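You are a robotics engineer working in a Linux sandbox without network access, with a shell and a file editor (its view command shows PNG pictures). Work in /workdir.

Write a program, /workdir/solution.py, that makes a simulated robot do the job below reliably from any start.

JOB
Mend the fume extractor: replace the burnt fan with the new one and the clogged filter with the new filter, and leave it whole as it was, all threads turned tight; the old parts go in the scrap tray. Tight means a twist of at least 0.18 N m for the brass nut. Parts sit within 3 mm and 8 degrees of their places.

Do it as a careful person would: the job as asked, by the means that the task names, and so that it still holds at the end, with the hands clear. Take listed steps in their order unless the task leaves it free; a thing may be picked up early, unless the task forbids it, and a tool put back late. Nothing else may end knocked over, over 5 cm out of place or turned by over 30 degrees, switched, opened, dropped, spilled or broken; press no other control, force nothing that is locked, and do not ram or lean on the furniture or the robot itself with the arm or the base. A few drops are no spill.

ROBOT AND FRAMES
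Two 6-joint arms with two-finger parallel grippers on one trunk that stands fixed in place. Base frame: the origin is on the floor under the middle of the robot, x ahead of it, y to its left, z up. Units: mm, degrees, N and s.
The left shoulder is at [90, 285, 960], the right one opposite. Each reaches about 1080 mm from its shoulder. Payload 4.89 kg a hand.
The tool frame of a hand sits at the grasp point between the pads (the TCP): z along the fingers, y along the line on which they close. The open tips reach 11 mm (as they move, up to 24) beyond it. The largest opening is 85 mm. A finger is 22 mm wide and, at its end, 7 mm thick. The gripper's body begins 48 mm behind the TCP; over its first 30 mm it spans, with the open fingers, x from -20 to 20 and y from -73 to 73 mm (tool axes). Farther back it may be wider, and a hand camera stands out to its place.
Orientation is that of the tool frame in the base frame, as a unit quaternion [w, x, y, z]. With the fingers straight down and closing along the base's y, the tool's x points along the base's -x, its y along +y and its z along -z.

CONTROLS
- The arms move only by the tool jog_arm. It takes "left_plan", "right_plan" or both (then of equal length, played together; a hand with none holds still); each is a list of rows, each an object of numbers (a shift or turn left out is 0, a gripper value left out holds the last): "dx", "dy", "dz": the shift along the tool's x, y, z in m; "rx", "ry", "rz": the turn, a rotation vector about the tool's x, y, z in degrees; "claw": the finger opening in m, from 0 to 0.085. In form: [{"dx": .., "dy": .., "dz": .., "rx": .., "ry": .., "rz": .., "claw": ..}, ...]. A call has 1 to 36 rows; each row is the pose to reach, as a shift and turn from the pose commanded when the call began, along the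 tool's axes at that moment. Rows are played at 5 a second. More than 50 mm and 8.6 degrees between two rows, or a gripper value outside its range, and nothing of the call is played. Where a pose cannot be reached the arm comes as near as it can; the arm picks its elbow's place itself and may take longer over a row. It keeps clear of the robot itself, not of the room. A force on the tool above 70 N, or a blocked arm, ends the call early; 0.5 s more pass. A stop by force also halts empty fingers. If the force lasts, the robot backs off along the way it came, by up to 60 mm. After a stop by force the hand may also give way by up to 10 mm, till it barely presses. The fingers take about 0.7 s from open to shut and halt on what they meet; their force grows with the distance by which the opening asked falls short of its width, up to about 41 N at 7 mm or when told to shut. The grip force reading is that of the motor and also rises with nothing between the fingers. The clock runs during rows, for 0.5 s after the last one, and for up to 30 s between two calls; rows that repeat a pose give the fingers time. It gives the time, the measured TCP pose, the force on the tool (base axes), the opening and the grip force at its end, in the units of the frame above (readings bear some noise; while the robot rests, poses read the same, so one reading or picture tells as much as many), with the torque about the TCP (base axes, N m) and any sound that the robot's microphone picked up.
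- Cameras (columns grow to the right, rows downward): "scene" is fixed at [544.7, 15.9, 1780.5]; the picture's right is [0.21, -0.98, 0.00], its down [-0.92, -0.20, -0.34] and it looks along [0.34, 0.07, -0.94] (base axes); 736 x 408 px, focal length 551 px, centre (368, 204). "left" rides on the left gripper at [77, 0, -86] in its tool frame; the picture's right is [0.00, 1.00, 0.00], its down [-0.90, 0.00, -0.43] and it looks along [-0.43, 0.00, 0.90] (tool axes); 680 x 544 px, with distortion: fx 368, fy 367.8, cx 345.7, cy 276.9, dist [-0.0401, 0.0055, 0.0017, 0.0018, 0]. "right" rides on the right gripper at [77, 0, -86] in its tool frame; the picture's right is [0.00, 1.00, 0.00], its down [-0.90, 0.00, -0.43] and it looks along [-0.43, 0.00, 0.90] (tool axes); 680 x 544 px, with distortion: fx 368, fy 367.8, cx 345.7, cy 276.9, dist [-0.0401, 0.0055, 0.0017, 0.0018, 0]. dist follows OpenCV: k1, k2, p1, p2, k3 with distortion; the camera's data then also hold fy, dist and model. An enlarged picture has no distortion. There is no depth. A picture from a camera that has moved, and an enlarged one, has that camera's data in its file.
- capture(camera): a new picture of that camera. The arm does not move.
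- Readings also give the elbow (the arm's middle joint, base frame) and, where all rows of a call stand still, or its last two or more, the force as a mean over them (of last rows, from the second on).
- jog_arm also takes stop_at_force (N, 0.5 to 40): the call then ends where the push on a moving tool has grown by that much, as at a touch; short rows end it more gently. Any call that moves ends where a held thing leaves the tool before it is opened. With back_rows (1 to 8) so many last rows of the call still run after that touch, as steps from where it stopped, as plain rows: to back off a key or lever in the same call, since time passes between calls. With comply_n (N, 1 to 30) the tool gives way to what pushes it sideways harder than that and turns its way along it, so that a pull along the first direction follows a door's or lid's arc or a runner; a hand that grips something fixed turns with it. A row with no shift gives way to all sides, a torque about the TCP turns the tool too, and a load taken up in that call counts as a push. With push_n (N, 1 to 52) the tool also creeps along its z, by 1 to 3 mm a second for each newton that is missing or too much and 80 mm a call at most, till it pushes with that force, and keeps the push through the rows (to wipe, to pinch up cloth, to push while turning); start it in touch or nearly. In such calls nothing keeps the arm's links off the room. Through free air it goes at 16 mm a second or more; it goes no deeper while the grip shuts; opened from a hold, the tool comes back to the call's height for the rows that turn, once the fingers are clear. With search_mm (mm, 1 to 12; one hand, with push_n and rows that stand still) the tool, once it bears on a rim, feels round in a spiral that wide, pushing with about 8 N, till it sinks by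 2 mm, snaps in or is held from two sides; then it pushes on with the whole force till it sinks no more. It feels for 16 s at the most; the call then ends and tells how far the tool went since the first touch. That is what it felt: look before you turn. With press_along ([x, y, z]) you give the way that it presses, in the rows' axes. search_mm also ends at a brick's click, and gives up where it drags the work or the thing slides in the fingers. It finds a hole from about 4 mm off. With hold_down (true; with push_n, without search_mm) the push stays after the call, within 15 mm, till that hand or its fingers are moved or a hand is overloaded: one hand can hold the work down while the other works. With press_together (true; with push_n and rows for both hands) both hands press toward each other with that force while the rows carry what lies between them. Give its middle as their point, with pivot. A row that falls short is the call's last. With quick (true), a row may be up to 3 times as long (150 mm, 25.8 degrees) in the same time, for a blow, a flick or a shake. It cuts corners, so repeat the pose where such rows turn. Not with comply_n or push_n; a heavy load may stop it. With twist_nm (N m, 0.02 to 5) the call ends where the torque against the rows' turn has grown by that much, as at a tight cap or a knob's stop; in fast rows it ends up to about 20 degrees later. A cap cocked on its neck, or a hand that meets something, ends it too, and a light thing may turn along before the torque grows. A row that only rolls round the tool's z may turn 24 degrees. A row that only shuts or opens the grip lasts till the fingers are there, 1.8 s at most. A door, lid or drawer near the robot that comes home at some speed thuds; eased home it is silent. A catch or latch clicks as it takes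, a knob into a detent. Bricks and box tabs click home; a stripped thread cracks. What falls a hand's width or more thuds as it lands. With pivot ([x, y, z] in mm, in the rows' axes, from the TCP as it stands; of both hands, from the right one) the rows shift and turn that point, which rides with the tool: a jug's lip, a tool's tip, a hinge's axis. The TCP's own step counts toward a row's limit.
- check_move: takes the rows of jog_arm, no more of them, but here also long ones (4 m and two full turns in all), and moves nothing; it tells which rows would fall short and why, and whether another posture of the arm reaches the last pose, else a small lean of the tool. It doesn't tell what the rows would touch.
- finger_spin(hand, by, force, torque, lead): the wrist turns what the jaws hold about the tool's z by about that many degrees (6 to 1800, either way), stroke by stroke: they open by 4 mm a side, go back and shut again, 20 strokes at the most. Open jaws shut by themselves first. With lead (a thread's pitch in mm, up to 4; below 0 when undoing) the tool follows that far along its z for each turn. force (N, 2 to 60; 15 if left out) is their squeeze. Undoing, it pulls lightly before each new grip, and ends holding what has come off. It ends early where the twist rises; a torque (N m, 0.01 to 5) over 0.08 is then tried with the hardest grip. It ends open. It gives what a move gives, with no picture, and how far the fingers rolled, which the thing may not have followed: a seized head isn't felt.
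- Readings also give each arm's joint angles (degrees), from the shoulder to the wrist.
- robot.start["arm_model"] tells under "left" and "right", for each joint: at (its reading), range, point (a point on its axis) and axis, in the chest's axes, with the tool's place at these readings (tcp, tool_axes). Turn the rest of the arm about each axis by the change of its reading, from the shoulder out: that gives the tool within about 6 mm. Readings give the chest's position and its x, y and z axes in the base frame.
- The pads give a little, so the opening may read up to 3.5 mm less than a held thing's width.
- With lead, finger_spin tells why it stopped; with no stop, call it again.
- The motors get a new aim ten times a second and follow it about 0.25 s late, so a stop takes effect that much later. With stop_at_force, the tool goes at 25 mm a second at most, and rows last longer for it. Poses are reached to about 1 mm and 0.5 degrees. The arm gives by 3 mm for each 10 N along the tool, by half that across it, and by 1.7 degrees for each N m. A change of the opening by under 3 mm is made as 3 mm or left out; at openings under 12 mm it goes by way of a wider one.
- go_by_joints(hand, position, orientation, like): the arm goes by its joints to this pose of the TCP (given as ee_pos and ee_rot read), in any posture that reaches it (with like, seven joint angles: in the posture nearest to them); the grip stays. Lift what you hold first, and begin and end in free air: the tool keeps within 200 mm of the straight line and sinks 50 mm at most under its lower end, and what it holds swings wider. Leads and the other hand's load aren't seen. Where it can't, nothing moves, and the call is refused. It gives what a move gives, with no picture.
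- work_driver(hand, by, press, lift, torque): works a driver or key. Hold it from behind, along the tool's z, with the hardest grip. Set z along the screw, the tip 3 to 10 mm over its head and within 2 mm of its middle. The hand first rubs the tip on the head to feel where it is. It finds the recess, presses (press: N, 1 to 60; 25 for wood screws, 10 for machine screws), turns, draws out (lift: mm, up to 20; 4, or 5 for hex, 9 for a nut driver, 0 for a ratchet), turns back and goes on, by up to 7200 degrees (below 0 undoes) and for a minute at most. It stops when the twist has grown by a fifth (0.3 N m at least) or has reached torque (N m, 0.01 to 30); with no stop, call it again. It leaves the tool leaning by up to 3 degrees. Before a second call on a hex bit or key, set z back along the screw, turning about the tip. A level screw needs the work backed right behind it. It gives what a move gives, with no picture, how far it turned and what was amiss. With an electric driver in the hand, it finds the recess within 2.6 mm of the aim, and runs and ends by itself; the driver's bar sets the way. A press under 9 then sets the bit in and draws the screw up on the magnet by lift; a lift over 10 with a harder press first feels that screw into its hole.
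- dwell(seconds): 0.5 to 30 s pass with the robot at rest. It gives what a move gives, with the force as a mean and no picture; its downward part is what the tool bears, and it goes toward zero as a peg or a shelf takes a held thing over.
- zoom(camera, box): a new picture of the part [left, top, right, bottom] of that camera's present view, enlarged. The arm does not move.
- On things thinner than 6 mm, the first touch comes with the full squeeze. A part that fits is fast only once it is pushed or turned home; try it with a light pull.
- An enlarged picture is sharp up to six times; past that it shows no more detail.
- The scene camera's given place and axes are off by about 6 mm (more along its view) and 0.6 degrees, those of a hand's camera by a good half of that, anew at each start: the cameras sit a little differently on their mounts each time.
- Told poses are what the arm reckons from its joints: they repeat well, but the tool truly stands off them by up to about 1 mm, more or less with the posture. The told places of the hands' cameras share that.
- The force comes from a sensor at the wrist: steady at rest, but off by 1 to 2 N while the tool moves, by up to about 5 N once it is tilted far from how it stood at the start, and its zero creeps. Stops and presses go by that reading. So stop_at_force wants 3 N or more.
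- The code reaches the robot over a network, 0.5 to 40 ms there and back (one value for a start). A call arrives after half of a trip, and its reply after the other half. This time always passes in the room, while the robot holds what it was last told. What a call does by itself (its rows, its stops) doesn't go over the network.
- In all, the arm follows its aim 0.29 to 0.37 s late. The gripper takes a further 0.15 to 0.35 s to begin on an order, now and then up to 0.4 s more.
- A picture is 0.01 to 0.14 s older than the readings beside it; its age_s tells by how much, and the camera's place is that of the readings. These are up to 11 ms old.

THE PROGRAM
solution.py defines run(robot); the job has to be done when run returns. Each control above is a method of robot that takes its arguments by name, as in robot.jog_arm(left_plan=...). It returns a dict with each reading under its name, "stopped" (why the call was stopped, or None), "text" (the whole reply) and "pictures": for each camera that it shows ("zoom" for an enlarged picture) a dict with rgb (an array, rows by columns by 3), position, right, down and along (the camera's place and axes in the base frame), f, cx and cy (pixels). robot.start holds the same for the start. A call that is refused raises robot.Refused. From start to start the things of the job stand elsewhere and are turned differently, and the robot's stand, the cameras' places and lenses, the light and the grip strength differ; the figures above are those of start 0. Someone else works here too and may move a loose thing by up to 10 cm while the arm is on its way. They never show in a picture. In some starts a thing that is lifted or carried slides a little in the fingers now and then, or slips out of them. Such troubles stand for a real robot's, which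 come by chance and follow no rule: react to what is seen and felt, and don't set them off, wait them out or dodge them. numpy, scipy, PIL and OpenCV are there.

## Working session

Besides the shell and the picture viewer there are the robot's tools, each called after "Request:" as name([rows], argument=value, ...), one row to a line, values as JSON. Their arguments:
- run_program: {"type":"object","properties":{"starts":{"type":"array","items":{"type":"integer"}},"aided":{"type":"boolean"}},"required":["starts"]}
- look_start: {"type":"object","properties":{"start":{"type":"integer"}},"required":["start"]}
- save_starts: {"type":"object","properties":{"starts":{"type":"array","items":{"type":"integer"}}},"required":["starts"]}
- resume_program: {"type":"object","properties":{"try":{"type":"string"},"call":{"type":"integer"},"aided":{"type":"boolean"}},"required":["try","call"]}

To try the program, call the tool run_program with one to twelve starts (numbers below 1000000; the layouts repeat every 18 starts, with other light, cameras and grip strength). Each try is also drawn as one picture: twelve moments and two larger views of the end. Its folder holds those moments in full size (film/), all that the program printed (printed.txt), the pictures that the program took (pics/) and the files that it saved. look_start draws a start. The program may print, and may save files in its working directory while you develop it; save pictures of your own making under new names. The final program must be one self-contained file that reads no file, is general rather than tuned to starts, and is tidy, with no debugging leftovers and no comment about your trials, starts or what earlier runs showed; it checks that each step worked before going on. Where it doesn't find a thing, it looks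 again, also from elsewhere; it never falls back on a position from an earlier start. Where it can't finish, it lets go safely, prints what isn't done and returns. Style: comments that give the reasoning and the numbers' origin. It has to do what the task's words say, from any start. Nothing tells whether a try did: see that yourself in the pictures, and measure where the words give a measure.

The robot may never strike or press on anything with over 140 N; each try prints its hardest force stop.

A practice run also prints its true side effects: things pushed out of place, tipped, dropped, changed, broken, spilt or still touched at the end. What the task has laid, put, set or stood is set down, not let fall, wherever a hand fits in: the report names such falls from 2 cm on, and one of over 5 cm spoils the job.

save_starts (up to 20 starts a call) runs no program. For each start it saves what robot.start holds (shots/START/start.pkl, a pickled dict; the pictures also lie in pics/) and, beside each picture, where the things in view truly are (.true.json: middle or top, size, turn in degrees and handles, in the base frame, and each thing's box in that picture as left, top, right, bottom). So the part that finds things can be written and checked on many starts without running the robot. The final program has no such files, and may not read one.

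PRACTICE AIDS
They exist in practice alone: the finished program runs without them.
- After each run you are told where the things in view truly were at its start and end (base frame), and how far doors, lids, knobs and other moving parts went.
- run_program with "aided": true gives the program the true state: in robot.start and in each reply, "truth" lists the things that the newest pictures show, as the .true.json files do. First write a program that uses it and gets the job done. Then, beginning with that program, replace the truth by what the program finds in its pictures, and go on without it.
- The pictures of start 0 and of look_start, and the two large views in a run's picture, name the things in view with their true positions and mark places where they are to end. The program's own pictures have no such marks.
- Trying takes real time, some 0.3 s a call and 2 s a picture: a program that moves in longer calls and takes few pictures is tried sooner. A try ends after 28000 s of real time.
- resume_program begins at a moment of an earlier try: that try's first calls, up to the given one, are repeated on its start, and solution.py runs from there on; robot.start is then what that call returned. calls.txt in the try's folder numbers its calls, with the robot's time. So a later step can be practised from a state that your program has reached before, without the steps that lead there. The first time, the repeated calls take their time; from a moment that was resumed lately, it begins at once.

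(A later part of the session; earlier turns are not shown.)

```bash
cd /workdir && cat src/40_arm.py src/60_plan.py
```

```text
# ----------------------------------------------------------------------------
# An arm with its gripper and camera.
# ----------------------------------------------------------------------------

class Setback(Exception):
    """A step went wrong in a way that looking again and repeating it can mend."""


class GiveUp(Exception):
    """A step failed too often."""


def tip_of(opening):
    """How far the finger tips reach past the TCP. They swing on 57.5 mm links,
    from 11 mm when open to 24 mm when nearly shut."""
    return np.sqrt(57.5 ** 2 - (opening / 2 - 5.5) ** 2) - 33


def finger_boxes(opening):
    """Pad, finger back and knuckle of both fingers as (low, high) corners, tool frame."""
    tip, y = tip_of(opening), opening / 2
    one = [((-11, y, tip - 38), (11, y + 7.5, tip)),
           ((-8, y + 7, tip - 46), (8, y + 15, tip - 5)),
           ((-18, y + 4, -60), (18, y + 34, tip - 43))]
    return one + [((a[0], -b[1], a[2]), (b[0], -a[1], b[2])) for a, b in one]


@functools.lru_cache(maxsize=None)
def hand_points(opening):
    """Points over the fingers, and over the gripper's body, the wrist and the camera."""
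    rest = [((-20, -73, -100), (20, 73, -48)), ((-55, -40, -290), (45, 40, -83)), ((40, -18, -130), (100, 18, -80))]
    return np.vstack([box_points(*box, 6) for box in finger_boxes(opening)] + [box_points(*box, 16) for box in rest])


Posture = collections.namedtuple("Posture", "stretch roll")
FULL_STRETCH = 817.0    # upper arm and forearm in line, from the arm model
LINK_RADIUS = 60.0      # of the forearm's and the wrist's housings, at most
ROLL_LIMIT = 168.0      # the last joint ends at 175 degrees


class Arm:
    def __init__(self, robot, side):
        self.robot, self.side = robot, side
        self.shift = np.zeros(3)    # added to its readings so that both arms agree
        self.take(robot.start)
        self.aim = self.T       # jog rows count from the pose last commanded
        self.held = self.took_at = None
        model = robot.start["arm_model"][side]
        point, axis = np.array(model["point"]), np.array(model["axis"])
        self.base = robot.start["chest position"] + point[0]
        self.offset = (point[6] - point[0]) @ axis[1]
        self.mount = inv(self.T) @ camera_pose(robot.start["pictures"][side])
        self.told_mount = self.mount

    def take(self, reply):
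        """Keep this arm's readings from a reply."""
        w, x, y, z = reply[self.side + "_ee_rot"]
        turn = Rotation.from_quat([x, y, z, w]).as_rotvec(degrees=True)
        self.T = pose(reply[self.side + "_ee_pos"] + self.shift, turn)
        self.opening = reply[self.side + "_gripper_width"]
        self.reply, self.stop = reply, reply["stopped"] or ""

    def move_frame(self, by):
        self.shift, self.T, self.aim = self.shift + by, shifted(self.T, by), shifted(self.aim, by)

    def forearm_end(self, T):
        """Where the forearm ends at a tool pose, from the arm's base, and the normal of the arm's plane.

        By the arm model the wrist lies 242 mm behind the TCP, a fixed offset beside
        the arm's plane and 100 mm from the forearm's end."""
        wrist = T[:3, 3] - 242 * T[:3, 2] - self.base
        heading = np.arctan2(wrist[1], wrist[0]) - np.arcsin(self.offset / max(norm(wrist[:2]), 140))
        across = np.array([-np.sin(heading), np.cos(heading), 0])
        return wrist - self.offset * across - 100 * unit(np.cross(T[:3, 2], across)), across

    def posture(self, T):
        """How far the arm is stretched and its last joint rolled at a tool pose."""
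        end, across = self.forearm_end(T)
        return Posture(norm(end), np.degrees(np.arctan2(across @ T[:3, 0], across @ T[:3, 1])))

    def links(self, T):
        """Points along the forearm and the link after it. The elbow is up, about halfway."""
        end, across = self.forearm_end(T)
        elbow = end / 2 + unit(np.cross(end, across)) * np.sqrt(max(FULL_STRETCH ** 2 - end @ end, 0)) / 2
        steps = np.outer(np.linspace(0, 1, 10), elbow - end), np.outer((0.5, 1), self.offset * across)
        return self.base + end + np.vstack(steps)

    def reaches(self, T, spare=6.0):
        stretch, roll = self.posture(T)
        return 330 < stretch < FULL_STRETCH - spare and abs(roll) < ROLL_LIMIT

    def eased(self, T, spare=5.0):
        """T, leant outward just enough to come within reach; a degree gains 4.5 mm."""
        outward = unit((T[:3, 3] - self.base) * (1, 1, 0))
        for _ in range(40):
            if self.posture(T).stretch < FULL_STRETCH - spare:
                break
            T = nudged(T, np.concatenate([np.zeros(3), 0.3 * np.cross(outward, Z)]))
        return T

    def between(self, A, B, step):
        """Poses on the straight way from A to B, rolling the way round that the wrist allows."""
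        swings = [swing(-Z, T[:3, 2]) for T in (A, B)]
        yaws = [yaw_of(pose(turn=-s) @ T @ pose(turn=180 * Y)) for s, T in zip(swings, (A, B))]
        roll = self.posture(A).roll - self.posture(B).roll
        turn = roll + wrap(yaws[1] - yaws[0] - roll)
        # Rows may turn 8.6 degrees; the easing below makes the middle ones 1.3 times the mean.
        count = int(1.3 * max(distance(A, B) / step, (abs(turn) + norm(swings[1] - swings[0])) / 8)) + 1
        share = np.arange(1, count + 1) / count
        share -= 0.3 * np.sin(2 * np.pi * share) / (2 * np.pi)
        return [pose((1 - s) * A[:3, 3] + s * B[:3, 3], (1 - s) * swings[0] + s * swings[1])
                @ pointing_down((0, 0, 0), yaws[0] + s * turn) for s in share]

    def play(self, poses, opening=None, **options):
        """One jog through poses. Tells whether it ran to its end."""
        rows = []
        for T in poses:
            step = inv(self.aim) @ T
            values = np.concatenate([step[:3, 3] / 1000, turn_of(step)]).tolist()
            rows.append(dict(zip(("dx", "dy", "dz", "rx", "ry", "rz"), values)))
            if opening is not None:
                rows[-1]["claw"] = min(opening, 85) / 1000
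        self.take(self.robot.jog_arm(**{self.side + "_plan": rows}, **options))
        whole = not self.stop and "out of reach" not in self.reply["text"]
        self.aim = poses[-1] if whole and "push_n" not in options else self.T
        if self.held and ("left the tool" in self.stop or self.opening < self.held.shape.size[1] - 6):
            thing = self.let_go()
            thing.lost = thing.fell = True
            raise Setback(f"the {thing.name} slipped out of the fingers")
        return whole

    def hold(self, thing):
        self.held, self.took_at = thing, self.aim
        thing.rest_on(self)

    def let_go(self):
        thing, self.held = self.held, None
        thing.rest_on(None)
        return thing

    def go(self, *targets, step=40.0, opening=None, guard=None):
        """Move through targets; with guard (N), stop at a touch. Tells whether it arrived."""
        poses = [self.aim]
        for target in targets:
            poses += self.between(poses[-1], target, step)
        poses = poses[1:] + [poses[-1]] * 2
        options = {"stop_at_force": guard} if guard else {}
        # Twenty rows turn less than half a turn, so their rotation vectors stay unique.
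        for first in range(0, len(poses), 20):
            if not self.play(poses[first:first + 20], opening, **options):
                if not guard:
                    raise Setback(f"the {self.side} arm did not arrive: {self.stop or 'out of reach'}")
                return False
        return True

    def creep(self, target, up, heights):
        """Come down to target in steps, learning by how much the arm misses its aim.

        Each move lands with a steady bias and 0.25 mm of scatter, so each corrects a
        part. Returns the aim that gives target, or None after a touch."""
        aim = target
        for height in heights:
            if not self.go(shifted(aim, height * up), step=5, guard=5):
                return None
            miss = shifted(target, height * up)[:3, 3] - self.T[:3, 3]
            aim = shifted(aim, 0.55 * np.clip(miss, -1.5, 1.5))
        return aim

    def grip(self, opening):
        self.play([self.aim] * 2, opening)

    def spin(self, **options):
        """Turn what is between the fingers. Returns the reply's text."""
        self.take(self.robot.finger_spin(hand=self.side, **options))
        self.aim = self.T
        return self.reply["text"]

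    def look(self):
        """A picture from the hand, with the fingers masked."""
        picture = self.robot.capture(camera=self.side)["pictures"][self.side]
        # The camera's told axes have one more decimal than the tool's quaternion.
        tool = camera_pose(picture) @ inv(self.told_mount)
        tool[:3, 3] = self.T[:3, 3]
        fingers = [box_corners(np.subtract(low, 1.5), np.add(high, 1.5)) for low, high in finger_boxes(self.opening)]
        return View(picture, tool, self.mount).covering([apply(tool, corners) for corners in fingers])

    def viewpoint(self, point, turn, away):
        """The tool pose, turned like turn, that has point in the clear part of its picture:
        12 degrees off the camera's axis, away from the fingers, and 30 aside of a load."""
        seen = apply(self.mount, away * unit(np.array([0.58 if self.held else 0, -0.21, 1])))
        return shifted(turn, point - apply(turn, seen))


# ----------------------------------------------------------------------------
# Planning: which hand takes a thing how, and where it puts it.
# Costs are rough: a degree of lean counts 0.5, a stop on the mat 30.
# ----------------------------------------------------------------------------

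class Goal(collections.namedtuple("Goal", "parent local cost")):
    """A place for a thing, in the frame of the case, of the tray or (None) of the base."""

    @property
    def T(self):
        return self.local if self.parent is None else self.parent.T @ self.local


Plan = collections.namedtuple("Plan", "cost arm grasp opening")     # grasp: the tool in the thing's frame
Push = collections.namedtuple("Push", "cost arm start shift")
LEANS = [0] + [side * lean for lean in (5, 10, 17, 25, 35, 45, 55) for side in (-1, 1)]
TIP_GAP = 2.2       # mm between the finger tips and what the thing lies on


def way_out(tool):
    """The direction nearest to upward in which open fingers slide off what they straddle."""
    return unit(Z - tool[2, 1] * tool[:3, 1])


class Planner:
    def __init__(self, bench):
        self.bench = bench
        self.mishaps = []       # (arm, tool pose) of those in the present step

    def rise_to_clear(self, thing, T):
        """How far a thing at T must rise to be free of the studs, or the fan of its pins."""
        top = PIN_TOP if thing in (self.bench.old_fan, self.bench.new_fan) else STUD_TOP
        return top + thing.shape.half[2] - (inv(self.bench.case.T) @ T)[2, 3]

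    def grasps(self, thing):
        """Ways to take a thing across its width, as (cost, tool pose), as deep as can be:
        a part that slides a little in the fingers is then still held."""
        shape, T = thing.shape, thing.T
        width = shape.size[1]
        if shape.round and 10 < tilt_of(T) < 170:
            T = T @ pose(turn=np.degrees(np.arctan2(T[2, 1], T[2, 0])) * Z)
        pads = np.vstack([box_corners(*box) for box in finger_boxes(width)[::3]])
        axis = np.abs(T[2, :3]).argmax()
        face = T[:3, axis] * np.sign(T[2, axis])
        planes = [(face, face @ T[:3, 3] - min(shape.half[axis], 13)), (Z, self.bench.ground(T[None, :3, 3])[0])]
        slides = (0, -15, 15, -30, 30, -44, 44) if shape.two_faced else (0, -3.5, 3.5, -7, 7)
        for turn, lean, slide in itertools.product(shape.turns, LEANS, slides):
            close = (T @ turn)[:3, 1]
            if abs(close[2]) > 0.6:
                continue
            tool, down = np.eye(4), unit(close[2] * close - Z)
            tool[:3, :3] = np.array([np.cross(close, down), close, down]).T
            tool = shifted(tool @ pose(turn=lean * Y) @ pose(slide * X - tip_of(width) * Z), T[:3, 3])
            depth = min((apply(tool, pads) @ normal - level - TIP_GAP).min() / max(-tool[:3, 2] @ normal, 0.1)
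                        for normal, level in planes)
            x, _, z = apply(inv(tool) @ T @ turn, shape.flank).T
            for less in (0, 4, 8):
                bite = np.minimum(11 - np.abs(x), tip_of(width) + depth - less - z).max()     # from the pads' edges
                if bite > 3:
                    yield 0.3 * abs(slide) + 2 * less + 3 * max(6 - bite, 0), tool @ pose((depth - less) * Z)

    def reach_cost(self, arm, tool, rise):
        """Cost of a tool pose, and of rising from it, for the arm; a little lean may make up reach."""
        lean = angle(tool[:3, 2], -Z)
        if lean > 58:
            return np.inf
        stretch, roll = arm.posture(shifted(tool, rise * Z))
        if not 330 < stretch < FULL_STRETCH + 2 or abs(roll) > ROLL_LIMIT - 8:
            return np.inf
        camera_low = max(-tool[2, 0] - 0.5, 0)      # leaning over 30 degrees to its side
        return (0.5 * lean + 60 * camera_low + 0.1 * max(stretch - 780, 0) + 0.6 * max(stretch - 805, 0)
                + 0.1 * max(abs(roll) - 130, 0) + self.mishap_cost(arm, tool))

    def mishap_cost(self, arm, tool):
        """An attitude in which things keep going wrong is shunned ever more."""
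        wrong = sum(other is arm and norm(T[:3, :3] - tool[:3, :3]) < 0.7 for other, T in self.mishaps)
        return 4 * wrong * (wrong - 1)

    def room_cost(self, arm, thing, T, tool, opening):
        """Cost of the open hand's nearness to things, at a thing at T and on the way to it."""
        if self.bench.elbow_room(arm, [tool]) < 12:
            return np.inf
        points = apply(tool, hand_points(opening))
        own = min(thing.shape.gaps(apply(inv(T), points)))
        gaps = self.bench.gaps(np.vstack([points + back * way_out(tool) for back in (0, 20, 40)]), thing)
        # Once it is held, the pads may as well touch the mat 3 mm before it does.
        ground = self.bench.ground(points) - 3 * (thing.parent in self.bench.arms)
        if min(gaps.min(), own, (points[:, 2] - ground).min()) < 0.8:
            return np.inf
        # The fingers must not shut on anything else, such as the tray's wall.
        if opening and self.bench.gaps(apply(tool, hand_points(round(thing.shape.size[1]))), thing).min() < 0:
            return np.inf
        # Beside the mat stand things of unknown shape.
        height, beside = points[:, 2] - self.bench.floor, -self.bench.inside_mat(points)
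        beside -= np.select([height < 45, height < 95], [0, 45], np.inf)
        return 2 * np.maximum(6 - gaps, 0).sum() + 0.4 * max(beside.max(), 0)

    def best_goal(self, arm, thing, grasp, goals, limit=np.inf):
        """The cheapest goal for a thing so held, as (cost, goal, opening to let go with)."""
        width, options, best = round(thing.shape.size[1]), [], (limit, None, None)
        for goal in goals:
            rise = self.rise_to_clear(thing, goal.T) + 4 if goal.parent is self.bench.case else 20
            turn = norm((goal.T - thing.T)[:3, :3])
            options.append((goal.cost + turn + self.reach_cost(arm, goal.T @ grasp, rise), goal))
        for cost, goal in sorted(options, key=lambda option: option[0]):
            for opening, extra in ((width + 10, 0), (width + 5, 3)):
                if cost + extra < best[0]:
                    total = cost + extra + self.room_cost(arm, thing, goal.T, goal.T @ grasp, opening)
                    best = min(best, (total, goal, opening), key=lambda option: option[0])
        return best

    def best_grasp(self, thing, goals):
        bench, width, options = self.bench, round(thing.shape.size[1]), []
        rise = self.rise_to_clear(thing, thing.T) + 4 if thing.parent is bench.case else 20
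        for (cost, tool), arm in itertools.product(self.grasps(thing), bench.arms):
            cost += self.reach_cost(arm, tool, rise) + 4 * (arm is not bench.active)
            options.append((cost + 0.5 * norm(tool[:3, :3] - arm.aim[:3, :3]), arm, tool))
        best, least = Plan(np.inf, None, None, None), min((goal.cost for goal in goals), default=np.inf)
        for cost, arm, tool in sorted(options, key=lambda option: option[0]):
            if cost + least >= best.cost:
                break
            extra, opening = min((more + self.room_cost(arm, thing, thing.T, tool, width + gap), width + gap)
                                 for gap, more in ((12, 0), (5, 6)))
            grasp = inv(thing.T) @ tool
            if cost + extra + least < best.cost:
                rest, goal, _ = self.best_goal(arm, thing, grasp, goals, best.cost - cost - extra)
                if goal:
                    best = Plan(cost + extra + rest, arm, grasp, opening)
        return best

    def best_push(self, thing):
        """How shut fingers can shove a thing 60 mm into the open, in line with its middle."""
        bench, shape, T = self.bench, thing.shape, thing.T
        body = shape.points[np.argsort(shape.points[:, 0])]
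        body, middle, fingers = apply(T, body), T[:3, 3], hand_points(0)[hand_points(0)[:, 2] > -20]
        now, best = bench.gaps(body, thing).min(), Push(np.inf, None, None, None)
        # What stands on edge is pushed over, best onto its underside. Else a low push is best, as it does not tip.
        on_edge = 70 < tilt_of(T) < 110
        top = body[:, 2].max() - 6
        heights = [top] if on_edge else np.linspace(shape.underside(T) + 3, top, 4)
        for heading in range(0, 360, 15):
            way = apply(pose(turn=heading * Z), X)
            rubbing = min(now, 1) - 1 - min(bench.gaps(body + far * way, thing).min() for far in range(10, 61, 10))
            room = sum(min(bench.gaps(third + 60 * way, thing).min(), 20) for third in np.array_split(body, 3))
            gain = (room - 10 * max(rubbing, 0) - max(35 - bench.inside_mat(body + 60 * way).min(), 0)
                    + on_edge * (300 * abs(way @ T[:3, 2]) - 50 * (not shape.two_faced) * way @ T[:3, 2]))
            for z, yaw in itertools.product(heights, range(0, 360, 90)):
                # The fingers' sides are upright; their backs slope and would press it down.
                cost = 1.5 * max(z - middle[2], 0) + 10 * (yaw % 180 > 0) - gain
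                tool = pointing_down(np.append(middle[:2], z + tip_of(0)), heading + yaw)
                arm = min(bench.arms, key=lambda arm: max(arm.posture(tool).stretch, 780) + self.mishap_cost(arm, tool))
                tool = arm.eased(tool, spare=15)
                cost += self.reach_cost(arm, tool, 20)
                if cost < best.cost:
                    back = next(far for far in itertools.count(9, 3)
                                if min(shape.gaps(apply(inv(T) @ shifted(tool, -far * way), fingers))) > 5)
                    # Fingers that rise a little as they go cannot jam it against the mat.
                    start, shift = shifted(tool, -back * way), 65 * way + 3 * Z
                    cost += max(self.room_cost(arm, thing, shifted(T, s * shift), shifted(start, s * shift), 0)
                                for s in (0, 0.5, 1))
                    if cost < best.cost:
                        best = Push(cost, arm, start, shift)
        return best

    # --- Goals ---

    def seats(self, thing):
        """Its place on the case. Parts that were on it go back the way round they were."""
        turns = thing.shape.turns[:1] if thing in (self.bench.duct, self.bench.grille) else thing.shape.turns
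        return [Goal(self.bench.case, thing.seat @ turn, 0) for turn in turns]

    def tray_places(self, thing):
        """Lengthwise in either end of the tray, so that both old parts lie flat side by side."""
        tray, half = self.bench.tray, thing.shape.half
        goals = []
        for end, margin, turn in itertools.product((-1, 1), (8, 14, 22, 32, 44), thing.shape.turns):
            goal = Goal(tray, pose((end * (100 - half[0] - margin), 0, half[2] - 8)) @ turn, 0.3 * margin)
            if thing.fell:      # it is given a new place
                goal = goal._replace(cost=goal.cost + 0.4 * max(60 - distance(goal.T, thing.T), 0))
            if self.bench.gaps(apply(shifted(goal.T, 6 * Z), box_points(-half, half, 8)), thing).min() > 4:
                goals.append(goal)
        return goals

    def mat_places(self, thing, cost=0.0):
        """Free places on the mat, near by, with room for fingers and in reach of both hands."""
        bench, shape = self.bench, thing.shape
        # What has gone missing may yet be where it was last seen.
        others = [t for t in bench.things if t is not thing]
        steps = np.arange(-405, 406, 15.0)
        spots = apply(bench.case.T, np.stack(np.meshgrid(steps, steps, [-10]), -1).reshape(-1, 3))
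        spots = spots[bench.inside_mat(spots) > shape.half[1]]
        goals = []
        for yaw in (0, 90)[:1 + shape.two_faced]:
            turn = pose(turn=(yaw_of(bench.case.T) + yaw) * Z)
            half = shape.half * (1, 1, 0)
            outline = spots[:, None] + apply(turn, box_points(-half, half, 12))
            edge = bench.inside_mat(outline).min(1)
            gap = np.min([box_distance(apply(inv(t.T), outline), -t.shape.half, t.shape.half).min(1)
                          for t in others], axis=0)
            far = np.array([np.maximum(norm(spots[:, :2] - arm.base[:2], axis=1) - 870, 0) for arm in bench.arms])
            way = norm(spots - thing.T[:3, 3], axis=1)
            room = 40 if tilt_of(thing.T) < 135 else 90     # the leaning hand that turns it over needs more
            costs = 0.03 * way + 0.3 * np.maximum(room - gap, 0) + 0.3 * np.maximum(room - 5 - edge, 0)
            if shape.round and thing.T[2, 3] > bench.floor + 60:
                # A nut leaves over the case's near end: if it slips, it rolls along the mat, not off the table.
                costs += 0.1 * np.abs(apply(inv(bench.case.T), spots)[:, 1]) + 0.04 * way
            else:
                costs += 0.1 * far.max(0)
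            costs[(gap < 15) | (edge < 8)] = np.inf
            # The three best, and for each arm the best that it surely reaches.
            for beyond in (0, 0, 0, *far):
                k = (costs + 10 * beyond).argmin()
                if np.isfinite(costs[k]):
                    spot = at_height(shifted(turn, spots[k]), bench.floor)
                    goals += [Goal(None, spot @ T @ each, cost + costs[k] + extra)
                              for T, extra in self.attitudes(thing) for each in shape.turns]
                    costs[norm(spots - spots[k], axis=1) < 60] = np.inf
        return goals

    def attitudes(self, thing):
        """How a thing may be set on a spot, and the cost: upright, or on its side if it is upside
        down, since one grip turns it a quarter turn at most. There the pads may touch down 3 mm
        before it. If it fell where it is hard to turn, it is first moved as it lies."""
        half = thing.shape.half
        if tilt_of(thing.T) < 135:
            return [(pose(half[2] * Z), 0)]
        sides = [(pose((half[1] + 3) * Z, yaw * Z) @ pose(turn=90 * X), 0) for yaw in range(0, 360, 90)]
        return sides + [(pose(half[2] * Z, 180 * X), 75)] * thing.fell
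```

```bash
cd /workdir && cat src/50_bench.py
```

```text
# ----------------------------------------------------------------------------
# The bench: where things are, how the hands get about, and how they look.
# ----------------------------------------------------------------------------

class Thing:
    """A thing of the job. Its pose rides with what it rests on: a hand, the case or nothing."""

    def __init__(self, name, shape, seat=None):
        self.name, self.shape = name, shape
        self.seat = None if seat is None else pose(seat)    # its place in the case's frame
        self.parent = self.local = None
        self.lost = True
        self.fell = False

    @property
    def T(self):
        return self.local if self.parent is None else self.parent.T @ self.local

    @T.setter
    def T(self, T):
        self.local = T if self.parent is None else inv(self.parent.T) @ T
        self.lost = False

    def rest_on(self, parent):
        T, self.parent = self.T, parent
        self.T = T


FIRST_GUESS = np.array([750.0, 0, 760])     # a bench top in front of the robot; only to aim the first look
NUDGE = 12.0                                # mm; if the case seems to have moved more, it is looked for afresh
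CELL = 4.0                                  # mm, of the map of the mat
MAT = 12.0                                  # mm, the mat's thickness


class Bench:
    def __init__(self, robot):
        self.robot = robot
        self.arms = [Arm(robot, side) for side in ("left", "right")]
        self.active = None
        # Seats: the case's top is 18 mm over its middle, and the parts stack up from there.
        self.case = Thing("case", case_shape())
        self.old_fan = Thing("burnt fan", fan_shape("brown", "brown"), 28 * Z)
        self.new_fan = Thing("new fan", fan_shape("blue", "black"), 28 * Z)
        self.duct = Thing("duct", plate_shape(14, "yellow", bore=43.7), 45 * Z)
        self.old_filter = Thing("clogged filter", plate_shape(16, "tan"), 60 * Z)
        self.new_filter = Thing("new filter", plate_shape(16, "white"), 60 * Z)
        self.grille = Thing("grille", plate_shape(10, "teal"), 73 * Z)
        self.nuts = [Thing(name, NutShape(), (x, 0, 85.5))
                     for name, x in (("first nut", STUD_SPAN), ("second nut", -STUD_SPAN))]
        self.tray = Thing("scrap tray", tray_shape())
        self.stack = [self.old_fan, self.duct, self.old_filter, self.grille] + self.nuts
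        for thing in self.stack:
            thing.parent, thing.local = self.case, thing.seat
        self.things = [self.case, self.tray, self.new_filter, self.new_fan] + self.stack
        self.floor = FIRST_GUESS[2]     # the mat's height
        self.mat = self.mat_corner = None
        self.surveyed = False

    def known(self, *but):
        return [t for t in self.things if not (t in but or t.lost or t.parent is self.case and self.case.lost)]

    def carrier(self):
        """The arm that holds something, if any."""
        return next((arm for arm in self.arms if arm.held), None)

    # --- Getting about ---

    def gaps(self, points, *but):
        """The least distance of points from each solid that comes near them."""
        gaps = [99.0]
        for thing in self.known(*but):
            local = apply(inv(thing.T), points)
            local = local[norm(local, axis=1) < thing.shape.reach + LINK_RADIUS + 20]
            if len(local):
                gaps += thing.shape.gaps(local)
        return np.array(gaps)

    def headroom(self, points):
        """The least height of points over things that are not of the job. Close by the mat
        these stand up to 40 mm high, like batteries, farther off up to 90 mm, like a bottle."""
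        inside = np.zeros(len(points)) if self.mat is None else self.inside_mat(points)
        return (points[:, 2] - self.floor - np.select([inside > 0, inside > -45], [28, 40], 90)).min()

    def elbow_room(self, arm, poses):
        """How near the forearm comes to anything at these tool poses; a leaning hand brings it low."""
        points = np.vstack([arm.links(T) for T in poses])
        return min(self.gaps(points, arm.held).min(), self.headroom(points)) - LINK_RADIUS

    def clearance(self, arm, poses, opening=None):
        """How near an arm and its load come to anything at these poses."""
        points = np.vstack([hand_points(round(width)) for width in (arm.opening, opening) if width is not None])
        if arm.held:
            half = arm.held.shape.half
            points = np.vstack([points, apply(arm.held.local, box_points(-half, half, 6))])
        cloud = np.vstack([apply(T, points) for T in poses])
        return min(self.gaps(cloud, arm.held).min(), self.headroom(cloud), self.elbow_room(arm, poses))

    def use(self, arm):
        """One hand works at a time; the other waits out of its way."""
        if self.active not in (None, arm):
            self.withdraw(self.active)
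        self.active = arm

    def withdraw(self, arm):
        home = pointing_down(arm.base + (420, np.sign(arm.base[1]) * 40, 140))
        self.travel(arm, home)
        self.active = None

    def travel(self, arm, target, opening=None):
        """Go up, across and down, as low as clears all things by 12 mm: what slips out then falls least."""
        ends = [arm.aim, target]
        short = distance(*ends) < 25 and norm(turn_of(inv(arm.aim) @ target)) < 20
        needed = min(12, self.clearance(arm, ends, opening) - 1) if short else 12
        low = min(T[2, 3] for T in ends)
        for level in np.arange(low, low + 260, 6):
            A, B = (arm.eased(at_height(T, level)) if T[2, 3] < level else T for T in ends)
            if self.clearance(arm, [A] + arm.between(A, B, 20), opening) >= needed:
                break
        step = 25 if arm.held else 40
        if A is not ends[0]:
            arm.go(A, step=step)
        arm.go(B, step=step, opening=opening)
        if B is not target and not arm.go(target, guard=10):
            arm.go(B)
            raise Setback("something was in the hand's way")

    def carry_low(self, arm, target):
        """Travel to a low target, coming down as soon as the rest of the way is free."""
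        way = [at_height(T, target[2, 3] + 12) for T in arm.between(arm.aim, target, 15)]
        blocked = [k for k, T in enumerate(way) if self.clearance(arm, [T]) < 12]
        if blocked and distance(way[blocked[-1]], target) > 50:
            self.travel(arm, way[min(blocked[-1] + 1, len(way) - 1)])
        self.travel(arm, target)

    # --- Looking ---

    def viewpoints(self, arm, point, away, tilts=(0, 12, 24)):
        """The tool poses in reach and above all things from which a hand sees point."""
        leans = [tilt * np.array([np.cos(a), np.sin(a), 0]) for tilt in tilts
                 for a in np.radians(range(0, 360, 45) if tilt else [0])]
        poses = [arm.viewpoint(point, pose(turn=lean) @ pointing_down((0, 0, 0), yaw), away)
                 for lean in leans for yaw in range(-180, 180, 20)]
        poses = [T for T in poses if arm.reaches(T, 15) and abs(arm.posture(T).roll) < 150]
        return [T for T in poses if self.headroom(apply(T, hand_points(85)[::3])) > 20]

    def look_at(self, point, away, unlike=()):
        """A picture of point from the handiest side that differs from the earlier views unlike."""
        def cost(choice):
            arm, T = choice
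            sight = (T @ arm.mount)[:3, 3] - point
            likeness = sum(max(0, 35 - angle(sight, view.T[:3, 3] - point)) for view in unlike)
            return (angle(T[:3, 2], -Z) + 0.08 * abs(arm.posture(T).roll - arm.posture(arm.aim).roll)
                    + 15 * (arm is not self.active) + 2 * likeness)

        # A loaded hand is not sent away; it does the looking itself.
        arms = [self.carrier()] if self.carrier() else self.arms
        choices = [(arm, T) for arm in arms for T in self.viewpoints(arm, point, away)]
        for arm, T in sorted(choices, key=cost):
            if self.gaps(apply(T, hand_points(85)), arm.held).min() > (50 if arm.held else 20):
                self.use(arm)
                self.travel(arm, T, opening=None if arm.held else 85)
                return arm.look().covering([apply(arm.held.T, arm.held.shape.corners)] if arm.held else [])
        return None

    def overview(self):
        """A picture from the fixed camera, with the hands out of its way."""
        for arm in self.arms:
            if not self.carrier():
                self.withdraw(arm)
        picture = self.robot.capture(camera="scene")["pictures"]["scene"]
        return View(picture, camera_pose(picture), np.eye(4))

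    def clear_view(self, thing, T, view):
        return view.past(thing.shape, T, [(t.shape, t.T) for t in self.known(thing, self.tray)])

    def track(self, thing, view, ways=LEVEL):
        """Is the thing still about where it was? If so, its pose is brought up to date."""
        if thing is self.case and self.track_by_top(view):
            return True
        view = self.clear_view(thing, thing.T, view)
        fit = search(thing.shape, scattered(thing.T, 3, 2.5, ways), [view], ways)
        if good(fit) and thing.seat is not None and thing.parent is None:
            # A loose part may have tipped; then a free fit matches clearly more.
            free = search(thing.shape, scattered(fit.T, 2, 6), [view])
            if free.count > 1.2 * fit.count and angle(free.T[:3, 2], fit.T[:3, 2]) > 3 + thing.shape.slight_tilt:
                return False
        # Less bears out a place that is expected anyway: few edges, or faint ones in the right colour.
        fair = fit.share > 0.7 and fit.count > 24 or fit.share > 0.48 and fit.count > 70 and fit.colour > 0.8
        there = good(fit) or fair and distance(fit.T, thing.T) < 1.5
        there = there and (thing is not self.case or distance(fit.T, thing.T) < NUDGE)
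        if there:
            thing.T = thing.shape.alike(fit.T, thing.T)
        return there

    def track_by_top(self, view):
        """From close by a plate hides most of the case. So the case is taken to have moved
        with the plate, and the play of the holes is then taken out by what edges of it show."""
        case, plate, arm = self.case, self.top_plate(), self.carrier()
        if plate is None or arm and arm.held.shape.two_faced:       # a held plate hides it in turn
            return False
        fit = search(plate.shape, scattered(plate.T, 3, 2.5, LEVEL), [self.clear_view(plate, plate.T, view)], LEVEL)
        if not good(fit) or distance(fit.T, plate.T) > NUDGE:
            return False
        T = plate.shape.alike(fit.T, plate.T) @ inv(plate.local)
        fit = refine(case.shape, T, [self.clear_view(case, T, view)], LEVEL)
        case.T = fit.T if fit.share > 0.55 else T
        return True

    def tray_in_place(self, view):
        """From close by too little of the tray shows to measure it. But its colour
        must show in the place where it was, and not in a band round that."""
        tray = self.tray
        view = view.covering([apply(t.T, t.shape.corners) for t in self.known(tray) if distance(t.T, tray.T) < 150])
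        half = tray.shape.half * (1, 1, 0)
        spots = box_points(-half - (30, 30, 0), half + (30, 30, 0), 3) + tray.shape.half * Z
        uv = view.project(apply(tray.T, spots))
        red = pick_pixels(view.colour(tray.shape.colour), uv)
        inside = view.shows(uv) & (box_distance(spots[:, :2], -half[:2], half[:2]) < -5)
        outside = view.covering([apply(tray.T, 1.05 * tray.shape.corners)]).shows(uv)
        return red[inside].sum() > 0.3 * inside.sum() and red[outside].sum() < 0.1 * inside.sum()

    def resting(self, shape, tilt, doubt, rises):
        """Poses of a shape at about a tilt, its underside at any of these heights over the mat."""
        rng = np.random.default_rng(0)
        poses = [pose(turn=rng.normal(tilt, doubt) * X) @ pose(turn=rng.choice([0, 90]) * Z) for _ in range(200)]
        return np.array([at_height(T, self.floor - shape.underside(T) + rng.choice(rises)) for T in poses])

    def spot(self, thing, view, near, radius, tumbled):
        """Likely fits of a thing in one picture: lying on the mat, or tumbled anywhere."""
        shape = thing.shape
        # What is known to be something else is left out. A tumbled thing may lie on
        # another, so then only those of its own colour are.
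        others = [t for t in self.known(thing) if not tumbled or t.shape.colour == shape.colour and t is not self.case]
        bare = view.covering([apply(t.T, t.shape.corners) for t in others])
        if tumbled:
            # It may lean, or lie on the mat, the table, the tray's floor, the case or its plates.
            kinds = [(self.resting(shape, 0, 25, np.arange(-MAT, 100)), FREE), (self.resting(shape, 60, 20, [0]), FREE)]
            kinds += [(self.resting(shape, tilt, 3, [0, 0, 0, -MAT, 4, 36, 70, 96]), FREE) for tilt in shape.rests]
        else:
            kinds = [(self.resting(shape, 0, 0, [0]), UPRIGHT)]
            kinds += [(self.resting(shape, 0, 14, [-6]), FREE)] * (thing.seat is not None)
        fits = []
        for poses, ways in kinds:
            seeds = colour_seeds(shape, bare, poses, near, radius + 60 * tumbled, 12000)
            seeds = seeds[self.inside_mat(seeds[:, :3, 3]) > -70]
            if len(seeds):
                fits.append(search(shape, seeds, [view], ways))
        return [fit for fit in fits if fit.share > 0.5 and fit.count > 35 and fit.colour > 0.4
                and -25 < fit.T[2, 3] - self.floor < 150 and not self.taken(thing, fit.T)]

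    def confirm(self, thing, rough):
        """Measure a thing near a rough pose from two sides. Tells whether it is there."""
        shape, views = thing.shape, []
        for _ in range(2):
            view = self.look_at(rough[:3, 3], 150 + shape.reach, unlike=views)
            if view is None:
                return False
            views.append(self.clear_view(thing, rough, view))
        starts = [np.concatenate([scattered(rough, 3, 5), scattered(rough, 12, 10, count=3000)])]
        if thing.seat is None:      # the case and the tray can only stand on the mat
            starts = [np.array([at_height(levelled(T), self.floor + shape.half[2]) for T in starts[0]])]
        elif self.surveyed and len(shape.rests) > 1:
            # From afar a nut or a fan looks much the same whichever way up it has fallen.
            rises = shape.underside(rough) - self.floor + np.arange(-10, 11)
            starts += [colour_seeds(shape, views[0], self.resting(shape, tilt, 3, rises), rough[:3, 3], 0)
                       for tilt in shape.rests]
        fits = [search(shape, seeds, views, LEVEL if thing.seat is None else FREE) for seeds in starts if len(seeds)]
        if shape.round:     # the same head, with the hub on its other side
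            fits += [refine(shape, fit.T @ pose(5.1 * Z, 180 * X), views) for fit in fits if fit.share > 0.5]
        fits = [fit for fit in fits if good(fit) and self.possible(thing, fit)]
        if not fits:
            return False
        fit = max(fits, key=lambda fit: fit.count * fit.strength)
        # What lies nearly square does lie square, unless the edges clearly say otherwise.
        askew = wrap(tilt_of(fit.T), 90)
        if 0.1 < abs(askew) < 15:
            square = nudged(fit.T, np.append(np.zeros(3), askew * unit(np.cross(fit.T[:3, 2], Z))))
            square = refine(shape, square, views, UPRIGHT)
            fit = square if square.count > (0.7 if abs(askew) < shape.slight_tilt else 0.92) * fit.count else fit
        # A nut is too small to show its height well; nearly on the mat is on it.
        above = shape.underside(fit.T) - self.floor
        if shape.round and abs(above) < 2.5:
            fit = fit._replace(T=shifted(fit.T, -above * Z))
        thing.T = shape.alike(fit.T, np.eye(4) if thing.local is None else levelled(thing.T))
        return True

    def possible(self, thing, fit):
        """A thing cannot be sunk into the extractor, the mat or the table. Beside the mat,
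        the table's wooden edge can pass for brass unless many edges must match."""
        beside = self.inside_mat(fit.T[None, :3, 3])[0] < thing.shape.half[0]
        loose = [t for t in self.things if self.case not in (t, t.parent)]
        return (thing.shape.underside(fit.T) > self.floor - MAT * beside - 3 and not self.taken(thing, fit.T)
                and self.gaps(apply(fit.T, thing.shape.points), thing, *loose).min() > -4
                and not (beside and fit.count * fit.strength < 58))

    def taken(self, thing, T):
        """Is another part of its kind known to be at T?"""
        return any(distance(T, t.T) < 10 for t in self.known(thing) if t.shape.size[0] == thing.shape.size[0])

    def lookouts(self, near):
        """Ever wider looks for something that should be near a point: (view, radius to search)."""
        seen = []
        for _ in range(3):
            seen.append(self.look_at(near, 300, unlike=[view for view in seen if view]))
            yield seen[-1], 200
        yield self.overview(), 600
        for dx, dy in itertools.product((-80, 100), (0, 200, -200, 400, -400)):
            yield self.look_at(np.append(FIRST_GUESS[:2] + (dx, dy), self.floor), 340), 900

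    def hunt(self, thing, near=None, first=()):
        """Find a thing that is not where it was, or not yet known; first are pictures at hand."""
        if thing is self.case and self.top()[0] is not thing.shape:
            return self.find_extractor(thing.T[:3, 3], 2, self.lookouts(thing.T[:3, 3]))
        near = np.append((thing.T[:3, 3] if near is None else near)[:2], self.floor)
        if thing.local is not None:
            thing.rest_on(None)
        thing.lost = True

        def found(fits):
            best = sorted(fits, key=merit, reverse=True)[:2]
            return any(self.confirm(thing, fit.T) for fit in best)

        if found([fit for view in first for fit in self.spot(thing, view, near, 600, False)]):
            return
        if self.surveyed and thing.seat is not None:
            # What was last seen over its seat has most likely dropped onto it.
            seat = self.case.T @ thing.seat
            if norm((near - seat[:3, 3])[:2]) < 10 and self.confirm(thing, thing.shape.alike(seat, thing.T)):
                return
        for view, radius in self.lookouts(near):
            for tumbled in (False, True)[:1 + (thing.seat is not None)]:
                if view and found(self.spot(thing, view, near, radius, tumbled)):
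                    return
        raise GiveUp(f"the {thing.name} is nowhere to be seen")

    def review(self):
        """Check that each loose thing still lies where it did; one picture serves for several."""
        view = None
        for thing in sorted(self.known(), key=lambda thing: thing.T[1, 3]):
            above = thing.T[:3, 3] + np.outer(range(0, 40, 4), Z)
            covered = thing.seat is not None and self.gaps(above, thing).min() < 0
            if thing.parent in (None, self.tray) and not covered and not (view and self.track(thing, view)):
                view = self.look_at(thing.T[:3, 3], 220 + thing.shape.reach)
                if not (view and self.track(thing, view)):
                    # It may be hidden by something that fell. That matters only when its turn comes.
                    with contextlib.suppress(GiveUp):
                        self.hunt(thing)
                    thing.lost = False

    def top_plate(self):
        plates = [thing for thing in self.things if thing.parent is self.case and thing.shape.two_faced]
        return max(plates, key=lambda thing: thing.seat[2, 3], default=None)

    def top(self):
        """What shows best of the extractor, its topmost plate or else the case, and its place in the case."""
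        plate = self.top_plate()
        if plate is None:
            return self.case.shape, np.eye(4)
        nuts = [(nut.shape, (nut.local - plate.seat)[:3, 3]) for nut in self.nuts if nut.parent is self.case]
        return top_shape(plate.shape, nuts), plate.seat

    def find_extractor(self, near, doubt, looks):
        """Find the case by what is on top of it; its height is near's within doubt mm."""
        shape, seat = self.top()

        def spot(view, near, radius):
            rests = np.array([pose((0, 0, near[2] + dz)) for dz in np.linspace(-doubt, doubt, 9)])
            seeds = colour_seeds(shape, view, rests, near, radius, 20000) if view else []
            return search(shape, seeds, [view], UPRIGHT) if len(seeds) else NO_FIT

        near = near + seat[:3, 3]
        for view, radius in looks:
            far = spot(view, near, radius)
            if far.share > 0.4 and abs(far.T[2, 3] - near[2]) < 2 * doubt + 10:
                close = spot(self.look_at(far.T[:3, 3], 270), far.T[:3, 3], 100)
                if good(close):
                    T = levelled(close.T) @ inv(seat)
                    if self.case.local is not None:
                        T = at_height(shape.alike(T, self.case.T), self.case.T[2, 3])
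                    self.case.T = T
                    return
        raise GiveUp("the extractor is nowhere to be seen")

    # --- The first survey ---

    def survey(self):
        """Find the extractor, calibrate both hands' cameras on it, then find the rest."""
        guess = FIRST_GUESS + self.case.shape.half[2] * Z
        self.find_extractor(guess, 40, itertools.chain([(self.overview(), 600)], self.lookouts(guess)))
        for thing in self.stack:
            thing.lost = False
        first, second = sorted(self.arms, key=lambda arm: arm is not self.active)
        self.case.T = self.calibrate(first)
        self.floor = self.case.T[2, 3] - self.case.shape.half[2]
        middle, along = np.append(self.case.T[:2, 3], self.floor), self.case.T[:3, 0]
        along = along * np.sign(along @ (first.base - second.base))
        views = [self.look_at(middle + offset * along, 320) for offset in (0, 170, 300)]
        second.move_frame(self.case.T[:3, 3] - self.calibrate(second)[:3, 3])
        views += [self.look_at(middle - offset * along, 320) for offset in (50, 260)]
        views = [view for view in views if view]
        self.map_mat(views)
        for thing in (self.tray, self.new_filter, self.new_fan):
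            self.hunt(thing, middle, views)
        self.map_mat(views)
        self.surveyed = True

    def calibrate(self, arm):
        """Look at the extractor out of six unlike attitudes. Returns the case's pose by this arm."""
        self.use(arm)
        choices = [T for T in self.viewpoints(arm, self.grille.T[:3, 3], 185)
                   if self.gaps(apply(T, hand_points(85))).min() > 25]
        top, seat = self.top()
        parts = [(top, seat), (self.case.shape, np.eye(4))]
        chosen, sightings = [], []
        for _ in range(3):
            for _ in range(6):
                chosen.append(max(choices, key=lambda T: min(
                    [norm(T[:3, :3] - C[:3, :3]) + 1.5 * norm(T[:3, 2] - C[:3, 2]) for C in chosen]
                    or [arm.posture(T).roll])))
            for T in sorted(chosen[-6:], key=lambda T: arm.posture(T).roll):
                self.travel(arm, T, opening=85)
                view = arm.look()
                fit = search(top, scattered(self.grille.T, 5, 2, UPRIGHT, 3000), [view], UPRIGHT)
                if good(fit):
                    case = top.alike(fit.T, self.grille.T) @ inv(seat)
                    beside = view.past(self.case.shape, case, [(t.shape, case @ t.seat) for t in self.stack])
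                    sightings.append(([view, beside], case))
            if len(sightings) >= 5:
                mount, T, share = solve_mount(arm.mount, parts, sightings)
                if share > 0.6:
                    arm.mount = mount
                    return T
        raise GiveUp(f"the {arm.side} camera's pictures of the extractor do not agree")

    def map_mat(self, views):
        """How far each place round the case lies inside the grey mat."""
        steps = np.arange(-130, 131) * CELL
        self.mat_corner = self.case.T[:2, 3] + steps[0]
        grid = np.stack(np.meshgrid(steps, steps, [0], indexing="ij"), -1)[:, :, 0]
        grid += np.append(self.case.T[:2, 3], self.floor)
        votes = np.zeros(grid.shape[:2])
        for view in views:
            view = view.covering([apply(t.T, 1.05 * t.shape.corners) for t in self.known()])
            uv = view.project(grid)
            seen = view.shows(uv) & (norm(grid - view.T[:3, 3], axis=-1) < 600)
            votes += seen * (2 * pick_pixels(view.colour("grey"), uv) - 1)
        mat = votes > 0
        for thing in self.known():
            half = thing.shape.half[:2]
            mat |= (votes == 0) & (box_distance(apply(inv(levelled(thing.T)), grid)[..., :2], -half, half) < 40)
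        # Closing takes out the lettering and shadows, opening the links to other grey things.
        mat = cv2.morphologyEx(mat.astype(np.uint8), cv2.MORPH_CLOSE, np.ones((3, 3)))
        mat = cv2.morphologyEx(mat, cv2.MORPH_OPEN, np.ones((13, 13)))
        labels = cv2.connectedComponents(mat, connectivity=4)[1]
        mat *= labels == labels[130, 130]
        self.mat = CELL * (cv2.distanceTransform(mat, cv2.DIST_L2, 5) - cv2.distanceTransform(1 - mat, cv2.DIST_L2, 5))

    def inside_mat(self, points):
        """Negative outside it."""
        return pick_pixels(self.mat, ((points[..., :2] - self.mat_corner) / CELL)[..., ::-1])

    def ground(self, points):
        """The height of the mat under points, or of the table where they are well clear of the mat."""
        return self.floor - MAT * (self.inside_mat(points) < -2 * CELL)
```

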